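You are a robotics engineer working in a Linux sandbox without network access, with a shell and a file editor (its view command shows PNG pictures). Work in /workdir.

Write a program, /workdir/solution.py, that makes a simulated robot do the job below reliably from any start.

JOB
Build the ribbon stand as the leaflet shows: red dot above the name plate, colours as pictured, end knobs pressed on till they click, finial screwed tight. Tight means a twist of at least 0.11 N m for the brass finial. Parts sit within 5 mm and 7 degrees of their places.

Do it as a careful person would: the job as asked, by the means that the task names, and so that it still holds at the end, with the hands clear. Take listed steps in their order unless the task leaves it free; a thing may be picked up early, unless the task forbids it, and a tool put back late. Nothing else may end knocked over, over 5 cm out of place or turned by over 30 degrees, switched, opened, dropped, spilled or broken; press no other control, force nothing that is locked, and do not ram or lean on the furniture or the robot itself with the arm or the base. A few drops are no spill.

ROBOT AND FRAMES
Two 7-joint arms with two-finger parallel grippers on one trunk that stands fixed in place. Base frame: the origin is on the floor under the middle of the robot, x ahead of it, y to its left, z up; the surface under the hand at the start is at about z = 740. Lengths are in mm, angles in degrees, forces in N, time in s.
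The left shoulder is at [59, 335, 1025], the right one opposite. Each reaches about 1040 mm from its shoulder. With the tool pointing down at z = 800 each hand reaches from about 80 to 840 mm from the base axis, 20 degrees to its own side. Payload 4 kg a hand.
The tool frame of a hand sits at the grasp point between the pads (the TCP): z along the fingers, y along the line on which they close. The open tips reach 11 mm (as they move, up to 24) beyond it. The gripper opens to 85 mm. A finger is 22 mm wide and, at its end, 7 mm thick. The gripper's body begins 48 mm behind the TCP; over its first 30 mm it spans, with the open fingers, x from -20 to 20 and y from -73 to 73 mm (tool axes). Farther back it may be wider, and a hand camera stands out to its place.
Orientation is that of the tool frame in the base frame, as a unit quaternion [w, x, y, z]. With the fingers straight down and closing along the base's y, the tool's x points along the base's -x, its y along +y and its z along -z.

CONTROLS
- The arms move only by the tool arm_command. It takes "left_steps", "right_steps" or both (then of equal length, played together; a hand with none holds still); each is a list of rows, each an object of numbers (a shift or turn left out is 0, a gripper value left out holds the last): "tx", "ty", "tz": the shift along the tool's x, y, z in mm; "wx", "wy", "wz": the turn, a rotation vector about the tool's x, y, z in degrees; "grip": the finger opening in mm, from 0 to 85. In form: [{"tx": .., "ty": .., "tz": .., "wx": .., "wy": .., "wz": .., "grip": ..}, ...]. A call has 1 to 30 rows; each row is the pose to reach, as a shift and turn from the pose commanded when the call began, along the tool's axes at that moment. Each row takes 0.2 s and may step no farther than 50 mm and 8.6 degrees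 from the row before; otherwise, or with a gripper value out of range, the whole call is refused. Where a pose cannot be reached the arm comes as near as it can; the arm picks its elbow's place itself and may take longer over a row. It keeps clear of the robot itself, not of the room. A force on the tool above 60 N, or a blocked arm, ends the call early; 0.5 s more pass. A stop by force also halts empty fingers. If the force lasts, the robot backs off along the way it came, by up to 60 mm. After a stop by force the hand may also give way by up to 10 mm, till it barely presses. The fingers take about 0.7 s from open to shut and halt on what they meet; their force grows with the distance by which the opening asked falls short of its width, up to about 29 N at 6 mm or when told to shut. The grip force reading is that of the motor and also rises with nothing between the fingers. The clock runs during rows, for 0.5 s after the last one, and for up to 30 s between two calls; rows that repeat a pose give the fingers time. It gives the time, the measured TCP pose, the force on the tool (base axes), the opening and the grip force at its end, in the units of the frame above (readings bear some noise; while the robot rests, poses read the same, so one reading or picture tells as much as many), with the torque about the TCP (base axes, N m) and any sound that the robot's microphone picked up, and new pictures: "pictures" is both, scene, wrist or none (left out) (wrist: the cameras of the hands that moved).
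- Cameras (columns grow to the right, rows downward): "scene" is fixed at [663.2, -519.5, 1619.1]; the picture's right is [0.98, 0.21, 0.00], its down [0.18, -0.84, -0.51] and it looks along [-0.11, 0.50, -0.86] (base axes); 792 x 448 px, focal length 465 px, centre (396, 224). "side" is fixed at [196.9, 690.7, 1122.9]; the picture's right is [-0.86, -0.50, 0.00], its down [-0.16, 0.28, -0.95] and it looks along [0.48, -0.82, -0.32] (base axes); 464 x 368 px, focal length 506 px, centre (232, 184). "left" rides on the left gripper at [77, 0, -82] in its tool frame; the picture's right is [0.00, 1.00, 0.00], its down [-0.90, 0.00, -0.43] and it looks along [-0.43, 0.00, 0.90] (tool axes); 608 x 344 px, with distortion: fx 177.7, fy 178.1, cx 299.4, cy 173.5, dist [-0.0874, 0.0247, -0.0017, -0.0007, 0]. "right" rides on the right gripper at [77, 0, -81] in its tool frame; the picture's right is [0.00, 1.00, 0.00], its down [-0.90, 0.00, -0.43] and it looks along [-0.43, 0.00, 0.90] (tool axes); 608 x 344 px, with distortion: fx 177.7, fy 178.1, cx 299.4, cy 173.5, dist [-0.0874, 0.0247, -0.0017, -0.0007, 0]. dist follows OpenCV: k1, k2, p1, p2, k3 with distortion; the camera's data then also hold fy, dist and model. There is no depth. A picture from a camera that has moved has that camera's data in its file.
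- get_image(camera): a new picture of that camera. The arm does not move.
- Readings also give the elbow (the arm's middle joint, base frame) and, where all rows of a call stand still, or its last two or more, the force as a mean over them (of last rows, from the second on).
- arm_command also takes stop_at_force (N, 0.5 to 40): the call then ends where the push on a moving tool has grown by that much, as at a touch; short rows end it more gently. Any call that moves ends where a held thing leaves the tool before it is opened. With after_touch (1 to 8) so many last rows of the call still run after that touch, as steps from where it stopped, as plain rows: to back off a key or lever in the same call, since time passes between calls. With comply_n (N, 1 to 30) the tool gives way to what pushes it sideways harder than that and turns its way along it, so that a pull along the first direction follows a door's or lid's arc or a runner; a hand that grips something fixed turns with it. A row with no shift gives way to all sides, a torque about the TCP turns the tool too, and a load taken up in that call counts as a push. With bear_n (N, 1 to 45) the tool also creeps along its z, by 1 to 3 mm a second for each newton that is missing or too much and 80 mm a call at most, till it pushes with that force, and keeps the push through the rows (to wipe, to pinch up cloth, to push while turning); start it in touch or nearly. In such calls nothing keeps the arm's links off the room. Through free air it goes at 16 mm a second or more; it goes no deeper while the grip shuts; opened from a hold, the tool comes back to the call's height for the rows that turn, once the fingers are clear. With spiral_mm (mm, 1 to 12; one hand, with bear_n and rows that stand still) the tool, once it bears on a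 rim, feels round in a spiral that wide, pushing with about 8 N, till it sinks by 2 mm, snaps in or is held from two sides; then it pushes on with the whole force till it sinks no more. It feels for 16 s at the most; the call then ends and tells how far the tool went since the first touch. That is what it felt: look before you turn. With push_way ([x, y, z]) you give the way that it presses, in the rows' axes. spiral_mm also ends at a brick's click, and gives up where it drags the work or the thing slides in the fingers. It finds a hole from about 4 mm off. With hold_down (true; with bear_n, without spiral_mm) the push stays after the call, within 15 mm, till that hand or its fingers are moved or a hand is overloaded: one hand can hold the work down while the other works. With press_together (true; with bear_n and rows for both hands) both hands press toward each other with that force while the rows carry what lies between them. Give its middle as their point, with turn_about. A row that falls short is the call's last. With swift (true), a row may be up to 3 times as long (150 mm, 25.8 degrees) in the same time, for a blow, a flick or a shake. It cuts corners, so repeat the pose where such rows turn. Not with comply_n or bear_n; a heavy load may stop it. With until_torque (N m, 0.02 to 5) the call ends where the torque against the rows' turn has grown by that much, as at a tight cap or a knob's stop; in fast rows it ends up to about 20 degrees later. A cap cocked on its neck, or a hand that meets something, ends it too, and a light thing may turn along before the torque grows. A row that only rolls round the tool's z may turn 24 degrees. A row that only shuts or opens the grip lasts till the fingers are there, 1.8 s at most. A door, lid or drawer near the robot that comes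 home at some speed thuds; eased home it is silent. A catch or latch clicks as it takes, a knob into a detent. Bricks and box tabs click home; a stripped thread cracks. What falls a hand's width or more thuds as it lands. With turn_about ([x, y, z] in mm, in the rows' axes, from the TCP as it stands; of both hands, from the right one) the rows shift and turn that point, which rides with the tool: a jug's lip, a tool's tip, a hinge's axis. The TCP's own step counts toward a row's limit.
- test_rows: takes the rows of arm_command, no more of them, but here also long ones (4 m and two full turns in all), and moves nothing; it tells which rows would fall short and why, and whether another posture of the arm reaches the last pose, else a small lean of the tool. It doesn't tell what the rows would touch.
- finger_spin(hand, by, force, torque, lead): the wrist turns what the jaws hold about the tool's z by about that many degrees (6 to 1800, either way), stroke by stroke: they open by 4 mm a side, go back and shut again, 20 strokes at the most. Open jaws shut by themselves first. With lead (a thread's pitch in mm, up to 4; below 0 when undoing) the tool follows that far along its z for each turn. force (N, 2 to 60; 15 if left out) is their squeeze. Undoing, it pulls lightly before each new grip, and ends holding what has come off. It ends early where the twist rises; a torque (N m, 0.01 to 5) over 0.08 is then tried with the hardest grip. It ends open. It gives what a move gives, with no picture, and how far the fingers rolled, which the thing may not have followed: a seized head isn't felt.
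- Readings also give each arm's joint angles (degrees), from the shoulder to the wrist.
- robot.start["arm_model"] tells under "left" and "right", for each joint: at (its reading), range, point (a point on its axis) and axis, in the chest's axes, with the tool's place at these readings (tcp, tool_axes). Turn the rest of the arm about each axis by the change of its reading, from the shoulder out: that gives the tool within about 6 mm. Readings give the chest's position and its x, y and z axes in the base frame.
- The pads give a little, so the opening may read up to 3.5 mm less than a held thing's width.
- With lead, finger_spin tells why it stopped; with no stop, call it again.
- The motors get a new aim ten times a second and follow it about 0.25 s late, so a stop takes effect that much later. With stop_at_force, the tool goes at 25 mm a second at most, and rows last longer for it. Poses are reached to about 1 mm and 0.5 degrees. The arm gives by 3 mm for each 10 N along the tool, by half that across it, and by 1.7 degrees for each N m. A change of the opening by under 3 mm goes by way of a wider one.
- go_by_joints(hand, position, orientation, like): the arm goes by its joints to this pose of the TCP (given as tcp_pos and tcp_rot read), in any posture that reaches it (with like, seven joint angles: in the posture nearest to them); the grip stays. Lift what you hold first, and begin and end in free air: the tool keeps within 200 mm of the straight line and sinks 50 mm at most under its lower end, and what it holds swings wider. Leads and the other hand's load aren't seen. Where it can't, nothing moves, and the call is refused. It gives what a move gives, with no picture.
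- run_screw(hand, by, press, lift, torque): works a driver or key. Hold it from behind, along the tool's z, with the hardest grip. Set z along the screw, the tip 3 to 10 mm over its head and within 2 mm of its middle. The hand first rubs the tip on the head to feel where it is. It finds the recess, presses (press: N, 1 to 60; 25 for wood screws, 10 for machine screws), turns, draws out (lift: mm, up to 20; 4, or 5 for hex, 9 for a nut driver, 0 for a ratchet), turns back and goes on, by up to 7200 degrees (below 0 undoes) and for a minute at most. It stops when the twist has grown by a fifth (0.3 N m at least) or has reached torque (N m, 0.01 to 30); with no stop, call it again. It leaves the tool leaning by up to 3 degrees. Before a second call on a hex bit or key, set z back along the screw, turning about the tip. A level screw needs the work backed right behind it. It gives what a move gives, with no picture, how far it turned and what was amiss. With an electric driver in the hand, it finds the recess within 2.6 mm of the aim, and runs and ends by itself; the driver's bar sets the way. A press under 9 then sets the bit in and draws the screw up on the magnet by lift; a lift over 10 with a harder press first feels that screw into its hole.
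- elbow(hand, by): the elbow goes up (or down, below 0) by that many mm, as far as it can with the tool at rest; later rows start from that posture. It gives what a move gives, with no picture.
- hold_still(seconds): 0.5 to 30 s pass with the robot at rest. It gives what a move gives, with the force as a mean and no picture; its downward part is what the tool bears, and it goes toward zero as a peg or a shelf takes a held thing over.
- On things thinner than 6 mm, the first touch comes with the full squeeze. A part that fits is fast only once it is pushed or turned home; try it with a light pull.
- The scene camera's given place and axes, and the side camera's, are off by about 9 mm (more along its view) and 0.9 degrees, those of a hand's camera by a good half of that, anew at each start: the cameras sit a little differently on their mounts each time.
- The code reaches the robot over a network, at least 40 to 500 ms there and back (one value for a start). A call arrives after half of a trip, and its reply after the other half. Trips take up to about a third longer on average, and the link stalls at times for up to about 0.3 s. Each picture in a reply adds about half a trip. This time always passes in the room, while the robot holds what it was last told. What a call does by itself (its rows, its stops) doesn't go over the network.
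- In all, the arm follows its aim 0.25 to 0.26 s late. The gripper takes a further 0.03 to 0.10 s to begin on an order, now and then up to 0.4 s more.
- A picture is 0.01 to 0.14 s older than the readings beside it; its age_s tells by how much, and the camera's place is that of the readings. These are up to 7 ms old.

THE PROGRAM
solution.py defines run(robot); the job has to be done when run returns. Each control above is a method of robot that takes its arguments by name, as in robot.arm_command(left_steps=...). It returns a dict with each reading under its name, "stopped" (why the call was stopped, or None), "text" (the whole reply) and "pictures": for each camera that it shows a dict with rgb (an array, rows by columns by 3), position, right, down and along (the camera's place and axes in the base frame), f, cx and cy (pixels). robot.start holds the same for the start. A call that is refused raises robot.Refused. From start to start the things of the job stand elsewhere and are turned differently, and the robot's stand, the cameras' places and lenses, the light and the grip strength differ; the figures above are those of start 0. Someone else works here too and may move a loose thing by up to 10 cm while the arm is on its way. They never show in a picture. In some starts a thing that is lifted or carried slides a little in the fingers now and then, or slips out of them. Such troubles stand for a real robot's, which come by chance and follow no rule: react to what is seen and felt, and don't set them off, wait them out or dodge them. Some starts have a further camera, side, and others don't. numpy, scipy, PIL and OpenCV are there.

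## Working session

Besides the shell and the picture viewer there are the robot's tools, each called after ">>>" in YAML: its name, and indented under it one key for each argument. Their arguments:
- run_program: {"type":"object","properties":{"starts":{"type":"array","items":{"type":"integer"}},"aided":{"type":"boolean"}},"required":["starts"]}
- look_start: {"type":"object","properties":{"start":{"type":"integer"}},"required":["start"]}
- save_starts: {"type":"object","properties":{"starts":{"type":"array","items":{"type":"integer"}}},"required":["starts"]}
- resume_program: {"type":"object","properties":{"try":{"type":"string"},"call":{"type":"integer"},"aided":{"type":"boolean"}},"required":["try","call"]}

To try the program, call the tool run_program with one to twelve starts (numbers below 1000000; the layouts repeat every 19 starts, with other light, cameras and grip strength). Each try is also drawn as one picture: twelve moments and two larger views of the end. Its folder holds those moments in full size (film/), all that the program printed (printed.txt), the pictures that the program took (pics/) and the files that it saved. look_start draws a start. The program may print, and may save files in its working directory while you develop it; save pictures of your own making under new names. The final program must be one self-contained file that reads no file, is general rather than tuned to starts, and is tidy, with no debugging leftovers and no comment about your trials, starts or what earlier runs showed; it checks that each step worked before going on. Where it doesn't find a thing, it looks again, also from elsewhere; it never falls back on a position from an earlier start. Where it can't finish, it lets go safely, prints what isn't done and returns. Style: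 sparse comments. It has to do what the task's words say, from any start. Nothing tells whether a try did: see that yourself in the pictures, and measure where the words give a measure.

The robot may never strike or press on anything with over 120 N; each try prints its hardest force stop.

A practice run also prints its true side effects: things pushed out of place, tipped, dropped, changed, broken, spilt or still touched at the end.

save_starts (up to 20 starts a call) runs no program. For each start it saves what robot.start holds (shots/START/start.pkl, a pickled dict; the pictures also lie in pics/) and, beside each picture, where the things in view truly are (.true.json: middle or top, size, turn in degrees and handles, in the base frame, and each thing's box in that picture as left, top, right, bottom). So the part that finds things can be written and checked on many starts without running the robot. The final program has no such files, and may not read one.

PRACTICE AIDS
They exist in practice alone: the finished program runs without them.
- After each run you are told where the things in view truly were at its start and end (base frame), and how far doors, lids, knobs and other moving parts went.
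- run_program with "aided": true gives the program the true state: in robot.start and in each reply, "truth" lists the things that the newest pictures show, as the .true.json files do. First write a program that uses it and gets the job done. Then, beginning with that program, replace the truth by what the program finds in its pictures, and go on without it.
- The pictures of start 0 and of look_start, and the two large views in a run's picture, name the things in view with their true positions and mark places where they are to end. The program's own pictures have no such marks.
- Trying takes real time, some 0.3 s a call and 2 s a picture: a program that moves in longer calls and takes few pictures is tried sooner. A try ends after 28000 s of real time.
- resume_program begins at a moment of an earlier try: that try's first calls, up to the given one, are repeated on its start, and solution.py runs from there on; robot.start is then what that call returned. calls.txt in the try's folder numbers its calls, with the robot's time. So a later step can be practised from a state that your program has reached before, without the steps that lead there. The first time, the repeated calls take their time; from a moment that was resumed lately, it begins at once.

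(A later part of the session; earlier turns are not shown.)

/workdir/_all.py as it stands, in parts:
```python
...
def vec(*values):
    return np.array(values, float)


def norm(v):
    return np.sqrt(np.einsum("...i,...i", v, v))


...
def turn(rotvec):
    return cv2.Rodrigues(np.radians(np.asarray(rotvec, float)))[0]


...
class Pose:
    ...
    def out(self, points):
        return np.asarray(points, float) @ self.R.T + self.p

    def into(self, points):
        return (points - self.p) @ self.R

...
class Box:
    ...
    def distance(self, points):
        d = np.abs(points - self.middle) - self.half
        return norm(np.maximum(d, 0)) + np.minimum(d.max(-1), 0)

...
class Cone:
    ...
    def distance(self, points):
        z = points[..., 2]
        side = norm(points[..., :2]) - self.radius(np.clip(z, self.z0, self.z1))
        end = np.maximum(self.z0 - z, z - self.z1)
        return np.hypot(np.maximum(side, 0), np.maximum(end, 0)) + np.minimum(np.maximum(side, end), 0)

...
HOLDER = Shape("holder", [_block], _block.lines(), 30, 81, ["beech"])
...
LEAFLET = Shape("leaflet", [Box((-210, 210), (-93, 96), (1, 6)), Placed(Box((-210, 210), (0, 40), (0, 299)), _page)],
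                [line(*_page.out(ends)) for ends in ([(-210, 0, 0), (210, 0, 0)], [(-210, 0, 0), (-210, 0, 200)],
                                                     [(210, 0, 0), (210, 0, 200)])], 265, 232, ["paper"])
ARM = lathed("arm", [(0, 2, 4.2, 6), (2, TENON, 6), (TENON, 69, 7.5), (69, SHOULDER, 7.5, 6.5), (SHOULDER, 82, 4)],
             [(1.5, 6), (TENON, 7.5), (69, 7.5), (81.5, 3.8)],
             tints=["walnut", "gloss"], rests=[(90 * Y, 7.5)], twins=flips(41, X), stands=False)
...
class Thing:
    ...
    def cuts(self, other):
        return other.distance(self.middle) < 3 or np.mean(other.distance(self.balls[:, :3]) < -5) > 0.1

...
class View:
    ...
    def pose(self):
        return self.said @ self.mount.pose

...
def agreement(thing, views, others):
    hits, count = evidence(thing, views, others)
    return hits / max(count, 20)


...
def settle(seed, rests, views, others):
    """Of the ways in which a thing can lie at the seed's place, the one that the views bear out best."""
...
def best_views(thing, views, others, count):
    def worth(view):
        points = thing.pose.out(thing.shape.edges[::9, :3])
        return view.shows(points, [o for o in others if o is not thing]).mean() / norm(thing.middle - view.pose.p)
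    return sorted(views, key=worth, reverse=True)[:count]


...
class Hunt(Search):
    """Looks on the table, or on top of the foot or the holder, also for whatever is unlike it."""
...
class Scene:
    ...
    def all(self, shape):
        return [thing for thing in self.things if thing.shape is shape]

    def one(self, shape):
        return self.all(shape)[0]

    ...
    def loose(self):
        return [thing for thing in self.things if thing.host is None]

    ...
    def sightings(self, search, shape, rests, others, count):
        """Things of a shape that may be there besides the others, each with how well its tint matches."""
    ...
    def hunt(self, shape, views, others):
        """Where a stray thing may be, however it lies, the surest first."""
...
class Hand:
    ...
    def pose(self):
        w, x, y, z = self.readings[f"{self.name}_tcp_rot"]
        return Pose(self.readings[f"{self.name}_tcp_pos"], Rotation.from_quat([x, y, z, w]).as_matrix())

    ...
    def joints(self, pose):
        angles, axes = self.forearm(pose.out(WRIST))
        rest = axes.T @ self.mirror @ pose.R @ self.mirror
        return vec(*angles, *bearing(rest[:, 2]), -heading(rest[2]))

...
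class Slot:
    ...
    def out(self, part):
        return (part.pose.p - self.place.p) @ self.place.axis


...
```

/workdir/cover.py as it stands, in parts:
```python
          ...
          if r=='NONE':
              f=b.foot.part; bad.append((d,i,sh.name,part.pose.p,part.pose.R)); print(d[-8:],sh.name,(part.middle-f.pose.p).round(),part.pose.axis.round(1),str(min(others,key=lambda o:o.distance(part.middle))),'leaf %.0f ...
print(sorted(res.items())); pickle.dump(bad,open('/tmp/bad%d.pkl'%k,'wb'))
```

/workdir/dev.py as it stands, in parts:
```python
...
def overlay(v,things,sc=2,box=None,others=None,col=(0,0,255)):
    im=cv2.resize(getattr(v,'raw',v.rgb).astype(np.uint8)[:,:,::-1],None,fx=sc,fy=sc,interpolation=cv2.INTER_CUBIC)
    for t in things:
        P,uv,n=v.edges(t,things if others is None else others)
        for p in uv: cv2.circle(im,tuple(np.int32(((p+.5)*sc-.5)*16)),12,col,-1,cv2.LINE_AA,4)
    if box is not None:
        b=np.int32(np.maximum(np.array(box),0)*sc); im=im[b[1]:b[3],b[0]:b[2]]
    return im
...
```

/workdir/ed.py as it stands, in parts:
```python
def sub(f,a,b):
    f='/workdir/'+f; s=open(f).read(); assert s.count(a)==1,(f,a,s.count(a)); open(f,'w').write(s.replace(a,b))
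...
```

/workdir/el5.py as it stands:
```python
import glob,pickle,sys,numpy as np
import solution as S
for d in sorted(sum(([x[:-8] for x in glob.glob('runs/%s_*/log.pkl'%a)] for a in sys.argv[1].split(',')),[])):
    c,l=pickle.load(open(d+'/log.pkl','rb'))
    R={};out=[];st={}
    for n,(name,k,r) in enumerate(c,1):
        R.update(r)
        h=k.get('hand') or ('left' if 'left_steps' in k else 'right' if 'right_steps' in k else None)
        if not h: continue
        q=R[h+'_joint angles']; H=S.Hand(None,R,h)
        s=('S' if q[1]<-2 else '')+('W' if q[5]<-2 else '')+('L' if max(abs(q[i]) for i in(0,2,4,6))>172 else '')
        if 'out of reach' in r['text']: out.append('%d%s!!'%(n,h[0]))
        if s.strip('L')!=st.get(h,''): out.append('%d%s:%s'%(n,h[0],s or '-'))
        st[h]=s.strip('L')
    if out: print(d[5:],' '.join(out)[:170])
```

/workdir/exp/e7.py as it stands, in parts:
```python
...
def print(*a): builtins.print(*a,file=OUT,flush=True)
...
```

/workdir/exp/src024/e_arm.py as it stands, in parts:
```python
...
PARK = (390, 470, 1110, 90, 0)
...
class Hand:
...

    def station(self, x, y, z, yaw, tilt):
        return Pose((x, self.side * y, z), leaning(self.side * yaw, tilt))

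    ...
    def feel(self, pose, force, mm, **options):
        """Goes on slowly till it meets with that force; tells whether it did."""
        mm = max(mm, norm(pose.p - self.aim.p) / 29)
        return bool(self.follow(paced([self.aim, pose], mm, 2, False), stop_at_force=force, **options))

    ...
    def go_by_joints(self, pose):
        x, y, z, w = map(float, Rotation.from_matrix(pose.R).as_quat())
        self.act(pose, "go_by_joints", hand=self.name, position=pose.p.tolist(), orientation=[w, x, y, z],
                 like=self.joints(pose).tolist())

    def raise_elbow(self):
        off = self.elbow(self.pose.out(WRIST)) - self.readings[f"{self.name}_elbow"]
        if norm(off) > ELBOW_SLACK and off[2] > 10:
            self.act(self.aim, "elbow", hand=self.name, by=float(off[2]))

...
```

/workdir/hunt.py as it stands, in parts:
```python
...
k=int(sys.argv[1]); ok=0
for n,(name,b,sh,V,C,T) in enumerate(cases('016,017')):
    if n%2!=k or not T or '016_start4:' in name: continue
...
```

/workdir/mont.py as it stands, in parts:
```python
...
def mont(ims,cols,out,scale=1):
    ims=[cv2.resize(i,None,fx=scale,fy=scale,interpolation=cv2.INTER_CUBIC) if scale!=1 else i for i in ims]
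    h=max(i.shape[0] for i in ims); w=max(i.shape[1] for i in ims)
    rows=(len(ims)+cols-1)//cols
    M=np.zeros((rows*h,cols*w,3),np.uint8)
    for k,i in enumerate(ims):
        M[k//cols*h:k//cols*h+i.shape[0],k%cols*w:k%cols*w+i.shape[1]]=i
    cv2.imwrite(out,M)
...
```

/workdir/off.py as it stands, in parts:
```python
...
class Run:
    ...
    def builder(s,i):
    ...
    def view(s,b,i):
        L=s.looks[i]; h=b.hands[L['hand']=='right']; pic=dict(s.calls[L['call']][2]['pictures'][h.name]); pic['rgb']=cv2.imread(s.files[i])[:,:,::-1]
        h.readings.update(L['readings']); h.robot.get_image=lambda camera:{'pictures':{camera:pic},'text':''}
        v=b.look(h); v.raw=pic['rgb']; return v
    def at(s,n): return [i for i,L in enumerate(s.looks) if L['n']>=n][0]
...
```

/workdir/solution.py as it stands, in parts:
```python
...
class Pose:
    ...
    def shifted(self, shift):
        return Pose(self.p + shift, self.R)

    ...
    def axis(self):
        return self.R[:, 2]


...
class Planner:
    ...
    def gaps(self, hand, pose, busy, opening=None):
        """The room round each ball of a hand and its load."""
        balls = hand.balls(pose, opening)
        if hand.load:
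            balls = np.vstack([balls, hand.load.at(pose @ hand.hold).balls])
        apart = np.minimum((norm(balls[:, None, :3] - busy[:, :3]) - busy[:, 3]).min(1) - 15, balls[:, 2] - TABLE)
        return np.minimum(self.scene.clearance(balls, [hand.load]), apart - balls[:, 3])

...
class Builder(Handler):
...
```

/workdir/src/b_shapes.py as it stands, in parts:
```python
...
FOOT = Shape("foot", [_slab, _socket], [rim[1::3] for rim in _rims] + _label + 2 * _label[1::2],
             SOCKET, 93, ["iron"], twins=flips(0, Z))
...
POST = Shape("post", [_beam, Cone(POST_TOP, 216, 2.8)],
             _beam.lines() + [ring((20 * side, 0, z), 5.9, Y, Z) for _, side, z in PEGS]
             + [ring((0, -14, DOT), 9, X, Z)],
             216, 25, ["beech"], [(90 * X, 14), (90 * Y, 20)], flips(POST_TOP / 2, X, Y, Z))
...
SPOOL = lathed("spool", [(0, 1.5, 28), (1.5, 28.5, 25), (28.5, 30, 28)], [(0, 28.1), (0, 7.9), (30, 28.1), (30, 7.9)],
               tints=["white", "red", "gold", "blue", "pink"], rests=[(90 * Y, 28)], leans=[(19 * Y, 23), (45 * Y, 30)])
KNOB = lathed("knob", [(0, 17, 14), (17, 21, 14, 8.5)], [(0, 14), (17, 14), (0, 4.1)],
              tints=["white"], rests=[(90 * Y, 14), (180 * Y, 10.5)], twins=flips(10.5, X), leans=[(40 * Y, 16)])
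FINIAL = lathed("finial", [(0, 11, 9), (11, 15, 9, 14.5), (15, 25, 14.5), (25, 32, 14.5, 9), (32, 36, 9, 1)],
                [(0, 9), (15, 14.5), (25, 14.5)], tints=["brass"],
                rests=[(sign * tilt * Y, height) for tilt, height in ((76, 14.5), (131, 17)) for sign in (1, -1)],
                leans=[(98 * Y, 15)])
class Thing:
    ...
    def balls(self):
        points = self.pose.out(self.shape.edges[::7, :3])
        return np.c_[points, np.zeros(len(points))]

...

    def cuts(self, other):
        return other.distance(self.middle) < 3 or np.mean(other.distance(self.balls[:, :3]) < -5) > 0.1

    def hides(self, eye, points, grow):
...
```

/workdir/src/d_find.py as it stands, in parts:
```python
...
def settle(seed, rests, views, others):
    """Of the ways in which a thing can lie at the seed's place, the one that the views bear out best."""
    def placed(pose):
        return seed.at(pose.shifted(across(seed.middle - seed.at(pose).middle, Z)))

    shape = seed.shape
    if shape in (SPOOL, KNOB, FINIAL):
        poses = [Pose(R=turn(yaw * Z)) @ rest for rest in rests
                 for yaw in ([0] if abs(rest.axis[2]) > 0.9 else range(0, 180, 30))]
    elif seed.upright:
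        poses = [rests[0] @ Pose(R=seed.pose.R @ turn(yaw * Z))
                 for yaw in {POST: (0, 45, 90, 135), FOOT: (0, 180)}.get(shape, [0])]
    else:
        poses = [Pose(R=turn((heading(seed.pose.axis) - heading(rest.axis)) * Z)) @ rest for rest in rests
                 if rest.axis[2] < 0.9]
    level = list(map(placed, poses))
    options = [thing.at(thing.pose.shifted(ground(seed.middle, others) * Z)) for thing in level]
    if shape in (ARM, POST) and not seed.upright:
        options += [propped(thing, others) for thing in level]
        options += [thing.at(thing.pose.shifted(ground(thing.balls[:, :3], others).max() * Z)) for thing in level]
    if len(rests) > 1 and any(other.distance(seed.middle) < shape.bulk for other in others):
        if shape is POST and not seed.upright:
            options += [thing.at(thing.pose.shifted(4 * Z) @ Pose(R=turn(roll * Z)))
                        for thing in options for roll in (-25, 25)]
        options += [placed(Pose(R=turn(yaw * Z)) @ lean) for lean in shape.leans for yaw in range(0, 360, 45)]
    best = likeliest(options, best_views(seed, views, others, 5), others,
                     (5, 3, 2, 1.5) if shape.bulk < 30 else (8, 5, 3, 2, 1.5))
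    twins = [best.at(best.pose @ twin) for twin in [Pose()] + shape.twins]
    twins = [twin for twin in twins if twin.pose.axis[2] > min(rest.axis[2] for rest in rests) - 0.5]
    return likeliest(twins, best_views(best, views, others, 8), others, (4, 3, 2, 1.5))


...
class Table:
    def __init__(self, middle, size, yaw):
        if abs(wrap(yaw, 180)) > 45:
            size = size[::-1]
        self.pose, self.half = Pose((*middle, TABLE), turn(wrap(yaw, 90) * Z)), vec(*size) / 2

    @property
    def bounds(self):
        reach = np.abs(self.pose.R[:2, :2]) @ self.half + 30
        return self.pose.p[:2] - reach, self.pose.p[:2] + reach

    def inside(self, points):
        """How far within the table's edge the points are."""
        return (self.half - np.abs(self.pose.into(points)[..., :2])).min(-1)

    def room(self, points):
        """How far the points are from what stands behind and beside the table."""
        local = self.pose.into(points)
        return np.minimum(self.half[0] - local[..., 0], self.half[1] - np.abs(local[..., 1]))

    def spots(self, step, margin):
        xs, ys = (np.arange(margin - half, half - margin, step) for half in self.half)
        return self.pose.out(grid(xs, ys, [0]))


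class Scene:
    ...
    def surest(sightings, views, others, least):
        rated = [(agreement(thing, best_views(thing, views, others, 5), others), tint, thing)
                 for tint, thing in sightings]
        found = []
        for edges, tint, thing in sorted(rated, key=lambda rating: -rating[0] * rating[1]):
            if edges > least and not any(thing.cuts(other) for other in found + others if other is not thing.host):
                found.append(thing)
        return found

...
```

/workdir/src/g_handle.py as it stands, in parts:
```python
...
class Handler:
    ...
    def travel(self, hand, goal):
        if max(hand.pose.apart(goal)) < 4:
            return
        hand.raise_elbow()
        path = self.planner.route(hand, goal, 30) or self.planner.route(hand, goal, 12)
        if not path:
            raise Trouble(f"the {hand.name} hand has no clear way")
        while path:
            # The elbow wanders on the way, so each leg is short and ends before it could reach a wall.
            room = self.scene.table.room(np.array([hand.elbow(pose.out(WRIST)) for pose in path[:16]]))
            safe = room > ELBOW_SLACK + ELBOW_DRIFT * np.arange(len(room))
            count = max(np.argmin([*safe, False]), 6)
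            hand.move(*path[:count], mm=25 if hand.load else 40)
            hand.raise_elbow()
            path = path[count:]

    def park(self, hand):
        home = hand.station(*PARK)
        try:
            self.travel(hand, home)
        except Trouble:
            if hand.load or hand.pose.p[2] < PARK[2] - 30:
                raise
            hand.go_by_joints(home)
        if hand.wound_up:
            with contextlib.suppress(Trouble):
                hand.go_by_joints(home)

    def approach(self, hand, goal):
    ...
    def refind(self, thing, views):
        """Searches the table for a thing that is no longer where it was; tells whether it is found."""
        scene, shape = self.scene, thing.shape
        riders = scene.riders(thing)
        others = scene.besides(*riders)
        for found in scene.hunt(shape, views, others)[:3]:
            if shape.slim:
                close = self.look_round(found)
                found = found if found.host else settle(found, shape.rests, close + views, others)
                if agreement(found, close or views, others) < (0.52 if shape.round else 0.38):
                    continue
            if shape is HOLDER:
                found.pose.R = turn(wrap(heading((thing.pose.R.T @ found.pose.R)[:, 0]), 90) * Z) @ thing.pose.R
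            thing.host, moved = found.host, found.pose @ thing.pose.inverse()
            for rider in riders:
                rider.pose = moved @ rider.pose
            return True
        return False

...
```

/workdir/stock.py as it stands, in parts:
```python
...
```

```bash
cd /workdir && grep -c leant runs/028*/dev.txt | tr '\n' ' '; python3 el5.py 026,027,028; n=$(grep -n "TROUBLE.*out of reach" runs/028_start3/dev.txt | head -1 | cut -d: -f1); sed -n "$((n-12)),$((n+5))p" runs/028_start3/dev.txt | cut -c1-150; cat > t.py <<'E'
from off import *
R=Run('028_start3')
for k in range(len(R.calls)-10,len(R.calls)):
    name,a,rep=R.calls[k][:3]
    print(k+1,name,a.get('by',''),rep.get('right_elbow'),rep.get('right_joint angles'))
R=Run('028_start6')
n=int([l for l in open(R.d+'/dev.txt') if 'cannot be brought' in l][0].split()[0]); i=R.at(n)
b=R.builder(i+1); S=b.scene; a=[t for t in S.all(ARM) if not t.host][0]; H=S.one(HOLDER)
print(H.pose.into(a.pose.p),H.pose.into(a.pose.out(82*Z)),H.pose.into(b.foot.part.pose.p),[(str(t),H.pose.into(t.middle)) for t in S.loose() if norm(t.middle-a.middle)<130])
mont([overlay(R.view(b,j),[a],1,None,S.things) for j in (i-1,i)],2,'v/a.png')
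E
python3 t.py
```

```text
runs/028_start11/dev.txt:0 runs/028_start12/dev.txt:0 runs/028_start13/dev.txt:0 runs/028_start16/dev.txt:0 runs/028_start18/dev.txt:0 runs/028_start3/dev.txt:0 runs/028_start6/dev.txt:0 runs/028_start8/dev.txt:0 026_start3 78l:S 82l:- 155l:S 156l:-
026_start4 91l:S 92l:-
026_start5 261l:S 262l:- 386l:S 387l:- 445l:S 451l:- 452l:S 454l:- 455l:S 456l:- 518l:S 519l:-
026_start8 57l:S 58l:- 72l:S 73l:- 83l:S 84l:- 96l:S 97l:- 112r:S 115r:-
027_start11 191r:W 193r:- 224r:S 225r:- 236r:S 237r:-
027_start15 254r:S 259r:- 262r:S 301r:- 312l:S 313l:- 324l:S 325l:- 340r:S 342r:-
027_start166 122r:S 123r:- 163r:S 168r:- 171r:S 200r:- 210l:S 211l:- 239l:S 242l:- 253l:S 254l:- 265l:S 266l:- 270l:S 271l:-
027_start5 165r:S 166r:- 266r:S 267r:- 280r:S 282r:- 296l:S 297l:-
027_start6 210l:S 211l:-
028_start11 347r:S 348r:- 379l:S 380l:-
028_start12 140l:S 152l:- 164l:S 167l:- 170l:S 171l:- 185l:S 186l:- 212r:S 213r:- 240l:S 241l:- 268r:S 269r:- 329r:S 330r:- 388r:S 389r:- 416l:S 417l:- 475l:S 476l:- 506r:S 507r:- 57
028_start13 70r:S 71r:-
028_start18 178l:S 179l:- 190l:S 191l:- 206r:S 207r:-
028_start3 102l:S 103l:- 531l:S 532l:- 585l:S 586l:- 743r:W 750r!! 751r!! 752r!! 753r!!
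028_start8 54l:S 55l:- 72l:S 73l:- 83l:S 84l:- 96l:S 97l:- 112r:S 116r:- 126r:S 127r:- 189l:S 190l:- 216r:S 217r:- 280l:S 281l:- 312r:S 313r:- 343l:S 344l:- 373r:S 374r:- 405l:S 406
 740 1890.3   pic right look<look<look_from #140
 741 1894.5    r move<travel<look_from [ 656.5  -70.9 1069.6] n12 off [ 1.1 -0.8  0.1] 0.3 el 99 F [0.4 0.6 0.1] w 84.9  
 742 1897.1    r move<travel<look_from [ 467.1 -223.9  978.2] n9 off [-0.7 -0.8 -1.4] 0.3 el 122 F [ 0.7 -0.2  0.1] w 84.9  
 743 1901.5    r move<travel<look_from [453.5 -77.2 827.3] n8 off [-0.4 -0.1  0.4] 0.2 el 280 F [ 1.1 -0.2  0.3] w 84.9  
 744 1904.3    r raise_elbow<travel<look_from [454.1 -76.6 827.4]  el 135 F [ 1.2  0.1 -0.4] w 84.9  
 745 1905.7    r move<travel<look_from [450.2 -45.1 809.7] n3 off [-1.4 -0.7  0.5] 0.1 el 123 F [-0.3 -0.2  0.5] w 84.9  
 746 1905.7   pic right look<look<look_from #141
 747 1909.8    r move<travel<look_from [ 426.  -295.1  901.9] n11 off [ 0.3 -0.2 -0.8] 0.2 el 136 F [ 0.  -0.5 -0.2] w 84.9  
 748 1913.2    r move<travel<look_from [ 250.1 -223.6  932.7] n12 off [ 1.1 -0.3 -0.4] 0.1 el 11 F [-0.1  0.2  0.1] w 84.9  
 749 1917.1    r move<travel<look_from [ 354.5 -155.7  894.7] n16 off [ 0.5  1.2 -0.2] 0.2 el 336 F [ 0.8 -0.1  0.3] w 84.9  
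 750 1918.6    r raise_elbow<travel<look_from [ 354.4 -155.8  894.9]  el 280 F [-0.6 -0.5 -0.4] w 84.9  ['right hand out of reach, approached as far a
 751 1920.4    r move<travel<look_from [ 402. -154.  869.] n14 off [-119.8   -1.1   61.9] 53.5 el 414 F [ 1.  -0.4 -0.4] w 84.9  ['right hand out of r
 751 1920.4 TROUBLE the right hand did not get through (out of reach)
 752 1921.5    r raise_elbow<travel<park [ 401.9 -153.8  869.1]  el 417 F [ 0.8 -0.6  0.2] w 84.9  ['right hand out of reach, approached as far as the
 753 1923.1    r move<travel<park [ 374.5 -203.7  912.4] n9 off [   7.5  140.  -103.1] 24.5 el 437 F [0.3 0.5 0.5] w 84.9  ['right hand out of reach, 
 753 1923.1 TROUBLE the right hand did not get through (out of reach)
 754 1923.1 REFUSED elbow 400.39025578519204 is not a number from -400 to 400
 754 1923.1 TROUBLE the right arm cannot do that: 400.39025578519204 is not a number from -400 to 400
744 elbow 69.07204835916195 [149.5, -57.6, 1332.7] [73.5, 42.4, 21.6, 135.7, -51.5, -35.5, 16.3]
745 arm_command  [158.4, -41.8, 1315.8] [72.5, 46.3, 16.8, 134.2, -49.2, -40.6, 7.1]
746 get_image  None None
747 arm_command  [157.0, -140.5, 1387.1] [64.8, 29.7, 29.0, 128.4, -126.7, -43.4, 90.5]
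748 arm_command  [244.5, -319.7, 1404.2] [5.7, 26.8, -27.4, 110.3, -175.2, -79.8, 127.5]
749 arm_command  [431.7, -525.1, 1056.1] [-26.3, 86.6, -97.5, 90.3, -141.5, -96.6, 164.2]
750 elbow 266.3154373839807 [418.4, -524.7, 1126.7] [-26.8, 76.9, -84.8, 90.3, -150.5, -89.8, 174.9]
751 arm_command  [435.4, -468.3, 897.9] [-18.3, 108.6, -128.6, 83.9, -119.5, -117.4, 175.2]
752 elbow 392.53082521655926 [433.5, -469.2, 895.3] [-18.2, 108.5, -128.4, 83.9, -119.5, -117.4, 175.2]
753 arm_command  [425.3, -518.2, 943.3] [-24.8, 101.8, -127.5, 91.7, -127.1, -117.4, 175.2]
[ -38.91 -341.79    6.  ] [  39.9  -364.42    7.01] [-282.9   -63.04    0.  ] [('arm', array([   0.49, -353.11,    6.5 ]))]
```

View /workdir/v/a.png

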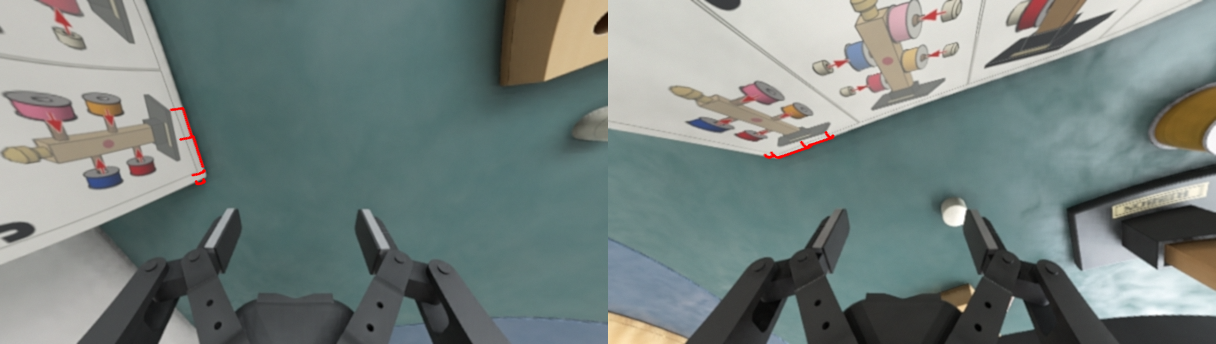

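```bash
cd /workdir && python3 el5.py 020,022,023 | grep -c ":W"; cat > t.py <<'E'
from off import *
for run,ks in (('028_start3',(741,742,743)),('027_start11',(190,191,192,193))):
  R=Run(run); rd={}
  for k,(name,a,rep) in enumerate(R.calls,1):
    if k in ks and 'right_steps' in a:
        h=Hand(None,dict(rd),'right'); P=[h.pose@Pose((r['tx'],r['ty'],r['tz']),turn(vec(r['wx'],r['wy'],r['wz']))) for r in a['right_steps']]
        print(k,len(P),'from',rd['right_joint angles'],'to',rep['right_joint angles'])
        for p in [h.pose,P[len(P)//2],P[-1]]: print('    model',h.joints(p).round())
    elif k in ks: print(k,name,rep.get('right_joint angles'))
    rd.update(rep)
R=Run('028_start6')
n=int([l for l in open(R.d+'/dev.txt') if 'slipped' in l][0].split()[0]); i=R.at(n+1)
b=R.builder(i); S=b.scene; V=[R.view(b,j) for j in range(i,i+4)]; print([t['centre'] for t in R.looks[i+3]['truth']+R.looks[i]['truth'] if 'spool arm' in t['name'] and t['centre'][2]<760])
for t,f in S.sightings(Hunt(V,S.things,S.table),ARM,ARM.rests,S.things,6): print('%.2f'%t,f.middle,'%.2f'%agreement(f,V,S.things),'leaf %.0f'%S.one(LEAFLET).distance(f.middle),[o.shape.name for o in S.things if f.cuts(o)])
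E
python3 t.py; grep REFIND runs/028_start6/dev.txt | cut -c1-100
```

```text
1
741 12 from [27.2, 47.5, -9.6, 62.9, 12.2, 54.0, 86.8] to [54.3, 28.2, 25.6, 83.8, 29.3, 41.1, 20.4]
    model [ 25.  48. -16.  63.  18.  55.  83.]
    model [ 27.  37. -18.  70.  45.  57.  33.]
    model [ 25.  29. -22.  83.  59.  56.   1.]
742 9 from [54.3, 28.2, 25.6, 83.8, 29.3, 41.1, 20.4] to [95.1, 9.3, 67.7, 134.9, 67.8, 19.3, -52.8]
    model [ 24.  29. -22.  83.  59.  55.   1.]
    model [  7.  17. -38. 113.  71.  47. -37.]
    model [-19.  11. -62. 133.  79.  42. -65.]
743 8 from [95.1, 9.3, 67.7, 134.9, 67.8, 19.3, -52.8] to [95.2, 53.8, 54.4, 136.4, -7.4, -20.7, -33.5]
    model [-18.  11. -62. 133.  80.  42. -67.]
    model [  36.   33.  -22.  137.  106.   54. -124.]
    model [  45.   43.  -18.  135.  116.   59. -145.]
190 4 from [60.1, 27.8, 29.9, 128.2, -4.4, 5.4, -26.7] to [56.8, 30.4, 26.2, 128.9, -5.1, 1.6, -26.6]
    model [  19.   28.  -25.  127.   80.   26. -109.]
    model [  20.   30.  -23.  128.   87.   26. -116.]
    model [  20.   31.  -23.  128.   89.   25. -117.]
191 11 from [56.8, 30.4, 26.2, 128.9, -5.1, 1.6, -26.6] to [52.8, 37.5, 21.2, 130.3, -5.8, -7.2, -27.5]
    model [  20.   31.  -23.  128.   88.   25. -117.]
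    model [  22.   35.  -21.  129.  100.   25. -128.]
    model [  23.   38.  -20.  130.  108.   26. -137.]
 284  750.6 REFIND arm False [401.4 -48.3 905.4] [ 0.3 -1.   0. ] ERR [-105.6  -31.3    8.4] yaw 180
 340  881.5 REFIND arm True [769.7 322.8 746.5] [0.2 1.  0. ] ERR [357.7 120.8  -1.5] yaw -118.0/77.
 391  994.4 REFIND arm False [771.4 328.  746.3] [ 0.2  1.  -0. ] ERR [359.4 126.   -1.7] yaw -118.0
 444 1120.9 REFIND arm True [769.5 319.1 746.6] [-0.1 -1.   0. ] ERR [357.5 117.1  -1.4] yaw -118.0/
 483 1205.5 REFIND arm False [769.3 320.2 746.5] [-0.2 -1.   0. ] ERR [357.3 118.2  -1.5] yaw -118.0
 523 1303.8 REFIND arm True [769.4 319.  746.4] [-0.1 -1.   0. ] ERR [357.4 117.   -1.6] yaw -118.0/
 567 1401.3 REFIND arm True [738.1 122.1 746.3] [0.2 1.  0. ] ERR [ 231.1   77.1 -108.7] yaw -9.0/76
 605 1486.2 REFIND arm False [738.8 126.4 746.3] [0.2 1.  0. ] ERR [ 231.8   81.4 -108.7] yaw -9.0/7
 645 1582.9 REFIND arm True [769.5 319.2 746.2] [-0.1 -1.   0. ] ERR [357.5 117.2  -1.8] yaw -118.0/
 683 1668.2 REFIND arm False [770.1 321.  746.2] [-0.2 -1.   0. ] ERR [358.1 119.   -1.8] yaw -118.0
 738 1800.0 REFIND arm True [769.3 319.  746.4] [-0.1 -1.   0. ] ERR [357.3 117.   -1.6] yaw -118.0/
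 789 1913.5 REFIND arm False [770.5 323.6 746.5] [-0.2 -1.   0.1] ERR [358.5 121.6  -1.5] yaw -118.0
 836 2024.4 REFIND arm False [770.5 323.6 746.5] [-0.2 -1.   0.1] ERR [358.5 121.6  -1.5] yaw -118.0Traceback (most recent call last):
  File "/workdir/t.py", line 6, in <module>
    h=Hand(None,dict(rd),'right'); P=[h.pose@Pose((r['tx'],r['ty'],r['tz']),turn(vec(r['wx'],r['wy'],r['wz']))) for r in a['right_steps']]
                                                   ~^^^^^^
KeyError: 'tx'
```

```bash
cd /workdir && cat > t.py <<'E'
from off import *
R=Run('028_start6')
n=int([l for l in open(R.d+'/dev.txt') if 'slipped' in l][0].split()[0]); i=R.at(n+1)
b=R.builder(i); S=b.scene; A=[R.view(b,j) for j in range(i,R.at(341))]; V=[v for v in A if v.pose.p[2]>1120]; print(len(V),len(A))
for W in (V[:4],V[:10]):
  print()
  for t,f in S.sightings(Hunt(W,S.things,S.table),ARM,ARM.rests,S.things,6): print('%.2f'%t,f.middle,f.pose.axis,'%.2f'%agreement(f,best_views(f,W,S.things,5),S.things),'leaf %.0f'%S.one(LEAFLET).distance(f.middle),[o.shape.name for o in S.things if f.cuts(o)])
F=S.hunt(ARM,V[:4],S.things); f=min(F,key=lambda f:norm(f.middle-(412,202,748)))
C=[v for v in A if v not in V and norm(v.pose.p-f.middle)<260][:3]
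g=settle(f,ARM.rests,C+V[:4],S.things); print(g.middle,g.pose.axis,['%.2f'%agreement(g,[c],S.things) for c in C])
mont([overlay(v,[g],1,None,S.things) for v in C+V[:1]],2,'v/a.png')
E
python3 t.py
```

```text
10 25

0.57 [403.05 207.04 749.19] [-0.86  0.52  0.02] 0.46 leaf 339 []
0.24 [758.12 254.27 747.64] [0.17 0.99 0.02] 0.54 leaf -1 ['leaflet']
0.23 [720.67  16.64 747.55] [0.18 0.98 0.01] 0.50 leaf -1 ['leaflet']
0.22 [733.05  92.69 747.39] [0.19 0.98 0.01] 0.57 leaf -1 ['leaflet']
0.21 [384.28 362.27 747.45] [0.84 0.54 0.01] 0.14 leaf 381 []
0.20 [745.4  173.16 747.45] [-0.13 -0.99 -0.02] 0.53 leaf -1 ['leaflet']

0.65 [403.34 207.1  749.06] [-0.86  0.51  0.01] 0.44 leaf 338 []
0.29 [758.65 255.48 746.96] [-0.13 -0.99  0.01] 0.57 leaf -2 ['leaflet']
0.26 [732.88  92.04 747.32] [0.19 0.98 0.01] 0.56 leaf -1 ['leaflet']
0.25 [745.72 174.27 746.95] [-0.14 -0.99  0.01] 0.55 leaf -2 ['leaflet']
0.25 [720.76  17.14 747.63] [0.18 0.98 0.01] 0.51 leaf -1 ['leaflet']
0.21 [840.66 351.19 747.5 ] [ 1.   -0.05  0.  ] 0.91 leaf 5 []
[404.13 207.84 745.87] [-0.85  0.52  0.02] ['0.55', '0.35', '0.47']
```

View /workdir/v/a.png

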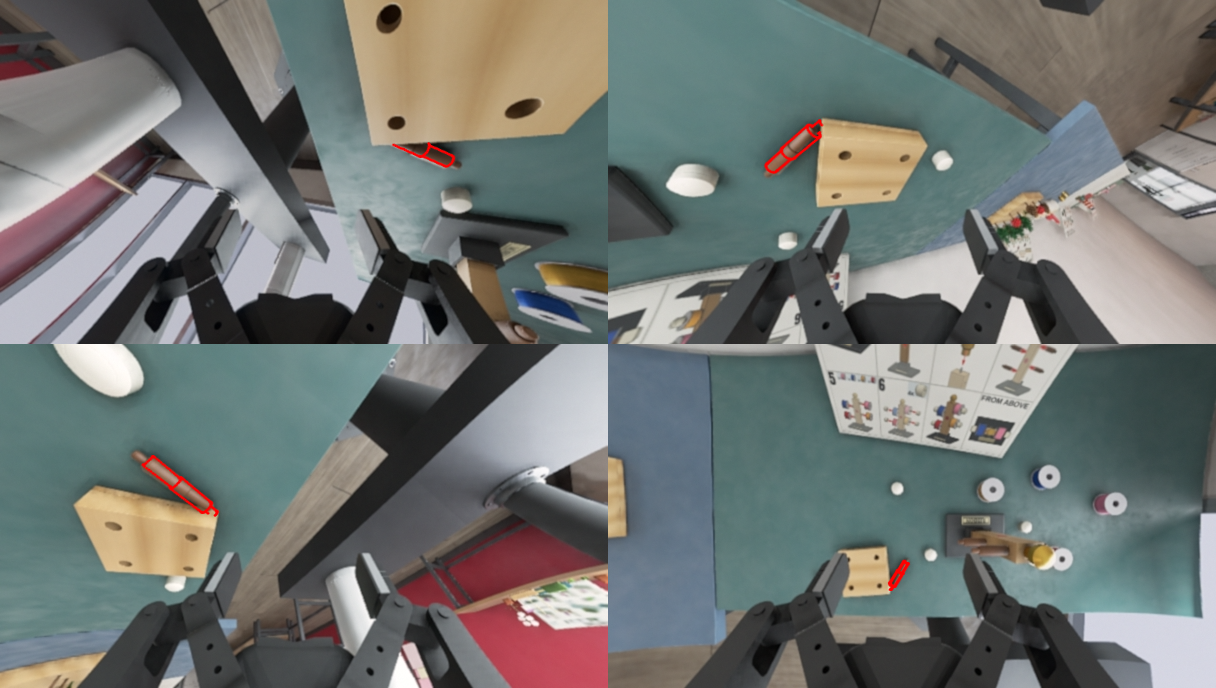

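```bash
cd /workdir && python3 - <<'E'
from ed import sub
f='src/d_find.py'
sub(f,'''    twins = [best.at(best.pose @ twin) for twin in [Pose()] + shape.twins]
    twins = [twin for twin in twins if twin.pose.axis[2] > min(rest.axis[2] for rest in rests) - 0.5]
''','''    lowest = min(rest.axis[2] for rest in rests) - 0.5
    poses = [best.pose] + [pose for pose in (best.pose @ twin for twin in shape.twins) if pose.axis[2] > lowest]
    twins = [best.at(pose @ Pose(along * Z)) for pose in poses for along in ((0, -10, 10) if fallen else [0])]
''')
sub(f,'''    shape = seed.shape
    if shape in (SPOOL''','''    shape = seed.shape
    fallen = shape in (ARM, POST) and not seed.upright
    if shape in (SPOOL''')
sub(f,'''    if shape in (ARM, POST) and not seed.upright:
        options +=''','''    if fallen:
        options +=''')
sub(f,'''        if shape is POST and not seed.upright:''','''        if fallen and shape is POST:''')
sub(f,'''            if edges > least and not any(thing.cuts(other) for other in found + others if other is not thing.host):''','''            if edges > least and not thing.cuts(found + others):''')
sub('src/b_shapes.py','''    def cuts(self, other):
        return other.distance(self.middle) < 3 or np.mean(other.distance(self.balls[:, :3]) < -5) > 0.1
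''','''    def cuts(self, others):
        return any(other.distance(self.middle) < 5.5 or np.mean(other.distance(self.balls[:, :3]) < -5) > 0.1
                   for other in others if other is not self.host)
''')
f='src/g_handle.py'
sub(f,'''if agreement(found, close or views, others) < (0.52 if shape.round else 0.38):''','''if agreement(found, close or views, others) < (0.52 if shape.round else 0.38) or found.cuts(others):''')
sub(f,'''            return
        hand.raise_elbow()
        path =''','''            return
        if hand.flipped and not hand.load:
            self.unwind(hand)
        hand.raise_elbow()
        path =''')
sub(f,'''    def park(self, hand):
        home = hand.station(*PARK)
        try:
            self.travel(hand, home)
        except Trouble:
            if hand.load or hand.pose.p[2] < PARK[2] - 30:
                raise
            hand.go_by_joints(home)
        if hand.wound_up:
            with contextlib.suppress(Trouble):
                hand.go_by_joints(home)
''','''    def unwind(self, hand):
        """Lifts a hand into free air and parks it by its joints in the usual posture; tells whether it could."""
        for _ in range(12):
            higher = hand.aim.shifted(40 * Z)
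            if hand.pose.p[2] > PARK[2] - 30:
                with contextlib.suppress(Trouble):
                    hand.go_by_joints(hand.station(*PARK))
                    return True
                break
            if self.planner.gaps(hand, higher, hand.other.balls()).min() < 5 or hand.feel(higher, 8, 5):
                break
        return False

    def park(self, hand):
        try:
            self.travel(hand, hand.station(*PARK))
        except Trouble:
            if hand.load or not self.unwind(hand):
                raise
        if hand.wound_up:
            self.unwind(hand)
''')
f='src/e_arm.py'
sub(f,'''    def station(self''','''    @property
    def flipped(self):
        """Whether the wrist has bent through the straight, with the same effect."""
        return self.readings[f"{self.name}_joint angles"][5] < -10

    def station(self''')
sub(f,'by=float(off[2]))','by=min(float(off[2]), 400.0))')
E
grep -n "cuts(" src/*.py; sh build.sh; sed -i "s/cases('016,017')/cases('016,017,028')/" hunt.py; time sh r.sh hunt.py | cut -c1-200
cat >> solution.py <<'E'


def run(robot):
    import pickle
    calls, looks = pickle.load(open('/workdir/runs/028_start3/log.pkl', 'rb')) if False else (None, None)
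    b = Builder(robot)
    BY = {s.name: s for s in (FOOT, POST, HOLDER, LEAFLET, ARM, SPOOL, KNOB, FINIAL)}
    b.scene.things = [Thing(BY[n], Pose(p, np.array(R))) for n, p, R in _T]
    b.scene.table = Table(*_TAB)
    h = b.hands[1]
    old = h.call
    def call(c, **a):
        r = old(c, **a); print(c, r['right_tcp_pos'], r['right_joint angles'], r['stopped'], [l for l in r['text'].splitlines() if 'leant' in l]); return r
    h.call = call
    b.park(h)
E
python3 - <<'E'
import pickle
c,l=pickle.load(open('/workdir/runs/028_start3/log.pkl','rb')); L=l[-1]; p,half,yaw=L['table']
open('/workdir/solution.py','a').write('_T=%r\n_TAB=%r\n'%([(n,p.tolist(),R.tolist()) for n,p,R,_ in L['things']],(p[:2].tolist(),(2*half).tolist(),float(yaw))))
E
python3 -c "import solution"; sed -n '744,748p;752,754p' runs/028_start3/calls.txt
```

```text
src/b_shapes.py:91:    def cuts(self, others):
src/d_find.py:258:            if edges > least and not thing.cuts(found + others):
src/g_handle.py:123:                if agreement(found, close or views, others) < (0.52 if shape.round else 0.38) or found.cuts(others):
1955 solution.py
start10:171 arm 10 [([523, 290, 778], 90)] T2 0.48 -> 4.9 tilt 92 ag 0.46/3 f0.40 f0.34
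ok 41
start18:363 knob 5 [([532, -63, 762], 180)] f0.35
ok 40
744 1904.3 s elbow
745 1905.7 s arm_command
746 1906.0 s get_image
747 1909.8 s arm_command
748 1913.2 s arm_command
752 1921.5 s elbow
753 1923.1 s arm_command
real	5m43.631s
user	10m32.688s
sys	0m1.022s
```

>>> resume_program:
  try: "028_start3"
  call: 746
  aided: true

```text
start 3: the program ran to its end; ended at 1932 s after 9 calls; force stops 0; side effects: ribbon knob on the floor; picture: runs/029_start3/film.png
truly, at the start (base frame, mm): iron foot middle [525.0, 1.0, 761.0], turned 89.0 degrees; wooden post middle [327.0, 150.0, 848.0], turned 112.0 degrees; spool arm middle [421.0, 227.0, 789.0], turned -83.0 degrees; small red ribbon spool middle [300.0, -246.0, 755.0], turned -86.0 degrees; spool arm middle [430.0, 158.0, 789.0], turned -83.0 degrees; small gold ribbon spool middle [587.0, -513.0, 755.0], turned -171.0 degrees; spool arm middle [490.0, 237.0, 789.0], turned -83.0 degrees; small blue ribbon spool middle [565.0, -270.0, 755.0], turned 87.0 degrees; spool arm middle [499.0, 167.0, 789.0], turned -83.0 degrees; small pink ribbon spool middle [501.0, -431.0, 755.0], turned -156.0 degrees; brass finial middle [421.0, -383.0, 758.0], turned -133.0 degrees; end knob middle [330.0, 82.0, 750.0], turned 42.0 degrees; end knob middle [378.0, 17.0, 750.0], turned -60.0 degrees; end knob middle [371.0, -199.0, 750.0], turned 153.0 degrees; end knob middle [445.0, -211.0, 750.0], turned 130.0 degrees; arm holder middle [460.0, 197.0, 755.0], turned -83.0 degrees
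truly, at the end (base frame, mm): iron foot middle [525.0, 1.0, 761.0], turned 89.0 degrees; wooden post middle [525.0, 1.0, 860.0], turned 89.0 degrees; spool arm middle [525.0, 32.0, 933.0], turned -141.0 degrees; small red ribbon spool middle [525.0, -39.0, 818.0], turned 180.0 degrees; spool arm middle [525.0, -31.0, 819.0], turned -171.0 degrees; small gold ribbon spool middle [525.0, 41.0, 854.0], turned -179.0 degrees; spool arm middle [525.0, 32.0, 855.0], turned -9.0 degrees; small blue ribbon spool middle [525.0, -39.0, 896.0], turned 6.0 degrees; spool arm middle [525.0, -31.0, 897.0], turned -180.0 degrees; small pink ribbon spool middle [526.0, 41.0, 932.0], turned 179.0 degrees; brass finial middle [525.0, 1.0, 975.0], turned 47.0 degrees; end knob middle [334.0, 141.0, 14.0], turned -151.0 degrees; end knob middle [378.0, 17.0, 750.0], turned -60.0 degrees; end knob middle [524.0, -72.0, 818.0], turned 6.0 degrees; end knob middle [446.0, -210.0, 750.0], turned 130.0 degrees
arm_command [451.2, -45.2, 849.2] [75.2, 39.2, 20.9, 134.3, -53.6, -35.2, 15.1] None []
arm_command [451.1, -44.9, 889.3] [79.7, 32.4, 26.7, 133.4, -61.6, -29.8, 26.5] None []
arm_command [451.2, -44.6, 929.2] [85.1, 26.1, 33.1, 131.7, -74.1, -25.9, 42.6] None []
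arm_command [450.7, -45.1, 969.6] [88.5, 19.7, 36.0, 129.1, -90.4, -26.6, 62.9] None []
arm_command [451.5, -45.1, 1009.3] [88.4, 13.6, 34.3, 125.6, -103.3, -31.1, 79.6] None []
arm_command [451.2, -44.8, 1048.5] [88.0, 8.5, 32.0, 121.4, -112.4, -36.6, 92.1] None []
arm_command [451.1, -45.1, 1088.3] [87.7, 4.4, 30.1, 116.8, -118.9, -42.3, 101.9] None []
go_by_joints [390.1, -470.3, 1109.5] [-66.0, 11.0, -52.2, 87.0, 8.7, 86.1, 103.9] None []
arm_command [390.3, -470.3, 1110.8] [-65.9, 11.0, -52.2, 86.8, 8.7, 86.3, 103.9] None []
```

>>> resume_program:
  try: "028_start3"
  call: 751
  aided: true

```text
start 3: the program ran to its end; ended at 1950 s after 8 calls; force stops 0; side effects: ribbon knob on the floor; picture: runs/030_start3/film.png
truly, at the start (base frame, mm): iron foot middle [525.0, 1.0, 761.0], turned 89.0 degrees; wooden post middle [327.0, 150.0, 848.0], turned 112.0 degrees; spool arm middle [421.0, 227.0, 789.0], turned -83.0 degrees; small red ribbon spool middle [300.0, -246.0, 755.0], turned -86.0 degrees; spool arm middle [430.0, 158.0, 789.0], turned -83.0 degrees; small gold ribbon spool middle [587.0, -513.0, 755.0], turned -171.0 degrees; spool arm middle [490.0, 237.0, 789.0], turned -83.0 degrees; small blue ribbon spool middle [565.0, -270.0, 755.0], turned 87.0 degrees; spool arm middle [499.0, 167.0, 789.0], turned -83.0 degrees; small pink ribbon spool middle [501.0, -431.0, 755.0], turned -156.0 degrees; brass finial middle [421.0, -383.0, 758.0], turned -133.0 degrees; end knob middle [330.0, 82.0, 750.0], turned 42.0 degrees; end knob middle [378.0, 17.0, 750.0], turned -60.0 degrees; end knob middle [371.0, -199.0, 750.0], turned 153.0 degrees; end knob middle [445.0, -211.0, 750.0], turned 130.0 degrees; arm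 holder middle [460.0, 197.0, 755.0], turned -83.0 degrees
truly, at the end (base frame, mm): iron foot middle [525.0, 1.0, 761.0], turned 89.0 degrees; wooden post middle [525.0, 1.0, 860.0], turned 89.0 degrees; spool arm middle [525.0, 32.0, 933.0], turned -141.0 degrees; small red ribbon spool middle [525.0, -39.0, 818.0], turned 180.0 degrees; small gold ribbon spool middle [525.0, 41.0, 854.0], turned -179.0 degrees; spool arm middle [525.0, 32.0, 855.0], turned -9.0 degrees; small blue ribbon spool middle [525.0, -39.0, 896.0], turned 6.0 degrees; spool arm middle [525.0, -31.0, 897.0], turned -180.0 degrees; small pink ribbon spool middle [526.0, 41.0, 932.0], turned 179.0 degrees; brass finial middle [525.0, 1.0, 975.0], turned 47.0 degrees; end knob middle [378.0, 17.0, 750.0], turned -60.0 degrees; end knob middle [524.0, -72.0, 818.0], turned 6.0 degrees; end knob middle [446.0, -210.0, 750.0], turned 130.0 degrees
arm_command [402.1, -153.7, 910.3] [-19.3, 102.1, -125.6, 82.5, -125.7, -114.9, 174.8] None []
arm_command [401.6, -153.8, 948.9] [-18.7, 97.9, -126.7, 80.8, -129.4, -115.3, 172.7] None []
arm_command [401.5, -154.0, 988.8] [-18.1, 93.5, -127.9, 78.2, -133.1, -116.2, 171.0] None []
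arm_command [400.7, -153.7, 1029.4] [-16.9, 89.3, -129.8, 75.0, -136.0, -117.7, 168.8] None []
arm_command [401.2, -154.3, 1069.3] [-17.5, 83.1, -127.0, 70.7, -141.0, -117.5, 170.5] None []
arm_command [401.7, -154.8, 1109.0] [-18.4, 76.0, -121.7, 65.6, -147.3, -117.4, 174.1] None []
go_by_joints [390.0, -470.0, 1110.0] [-65.1, 11.0, -51.0, 86.8, 8.3, 86.5, 103.9] None []
arm_command [390.2, -470.0, 1109.5] [-65.4, 10.6, -51.1, 87.2, 8.2, 85.9, 104.5] None []
```

```bash
cd /workdir && cat build.sh && cp -r src exp/src031 && sh build.sh && wc -l solution.py && awk 'length>120' solution.py | wc -l && python -m pyflakes solution.py 2>&1 | head; tail -60 solution.py
```

```text
cd /workdir
cat src/*.py > solution.py
[ "$1" = dev ] && sed "s/^_DROP = 0/_DROP = ${2:-0}/" devwrap.py >> solution.py
python3 -c "import solution" && wc -l solution.py
1955 solution.py
1955 solution.py
0
python3.13: No module named pyflakes
                raise Trouble("it does not go home")
            if slot is self.finial:
                self.screw_finial()
            else:
                self.press_again(slot)
            views = self.side_views(slot.part.middle)

    def next_slot(self):
        return next((slot for slot in self.slots if not slot.done), None)

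    def build(self):
        self.begin()
        tries, trouble = collections.Counter(), None
        while max(tries.values(), default=0) < 8:
            slot = self.next_slot()
            tries[slot] += 1
            try:
                if trouble:
                    self.recover(trouble)
                    trouble = None
                if slot:
                    self.do(slot)
                    slot.done = True
                elif self.inspected:
                    return
                else:
                    self.inspect()
            except Trouble as new:
                trouble = new
                print(f"At the {slot.name if slot else 'last look'}: {trouble}.")

    def recover(self, trouble):
        if isinstance(trouble, Dropped):
            self.scene.lose(trouble.thing)
        for hand in self.hands:
            if hand.load:
                self.put_aside(hand)
        self.review(trouble.thing)

    def leave(self):
        for hand in sorted(self.hands, key=lambda hand: not hand.load):
            for _ in range(3):
                try:
                    if hand.load:
                        self.put_aside(hand)
                    self.park(hand)
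                    break
                except Trouble as trouble:
                    print(f"While leaving: {trouble}.")


def run(robot):
    builder = Builder(robot)
    try:
        builder.build()
    except Exception as error:
        print(f"Stopped: {error}.")
    builder.leave()
    undone = [slot.name for slot in builder.slots if not slot.done]
    print(f"Not done: {', '.join(undone)}." if undone else "The ribbon stand is built.")
```

```bash
cd /workdir && cat r.sh; (time sh r.sh stock.py) 2>&1 | tail -30
```

```text
export OMP_NUM_THREADS=1; (python3 $1 0 > o0 2>&1 & sleep 1; python3 $1 1 > o1 2>&1; wait); cat o0 o1
12 2.2; 21 1.1; 24 1.2; 38 1.1; 44 1.9; 47 1.2; 49 1.3; 52 1.8; 54 1.4; t1 0.8; 11 1.2; 13 1.3; 16 2.6; t3 2.0; t7 1.1; 20 0.8; 22 1.0; 27 1.1; 42 1.8; 45 0.9; 48 1.8; 51 1.3; 53 1.6; 55 1.1; 10 2.1; 12 2.2; 15 1.0; 17 1.2; t4 1.4; t9 1.5; 
real	2m23.282s
user	4m21.647s
sys	0m0.602s
```

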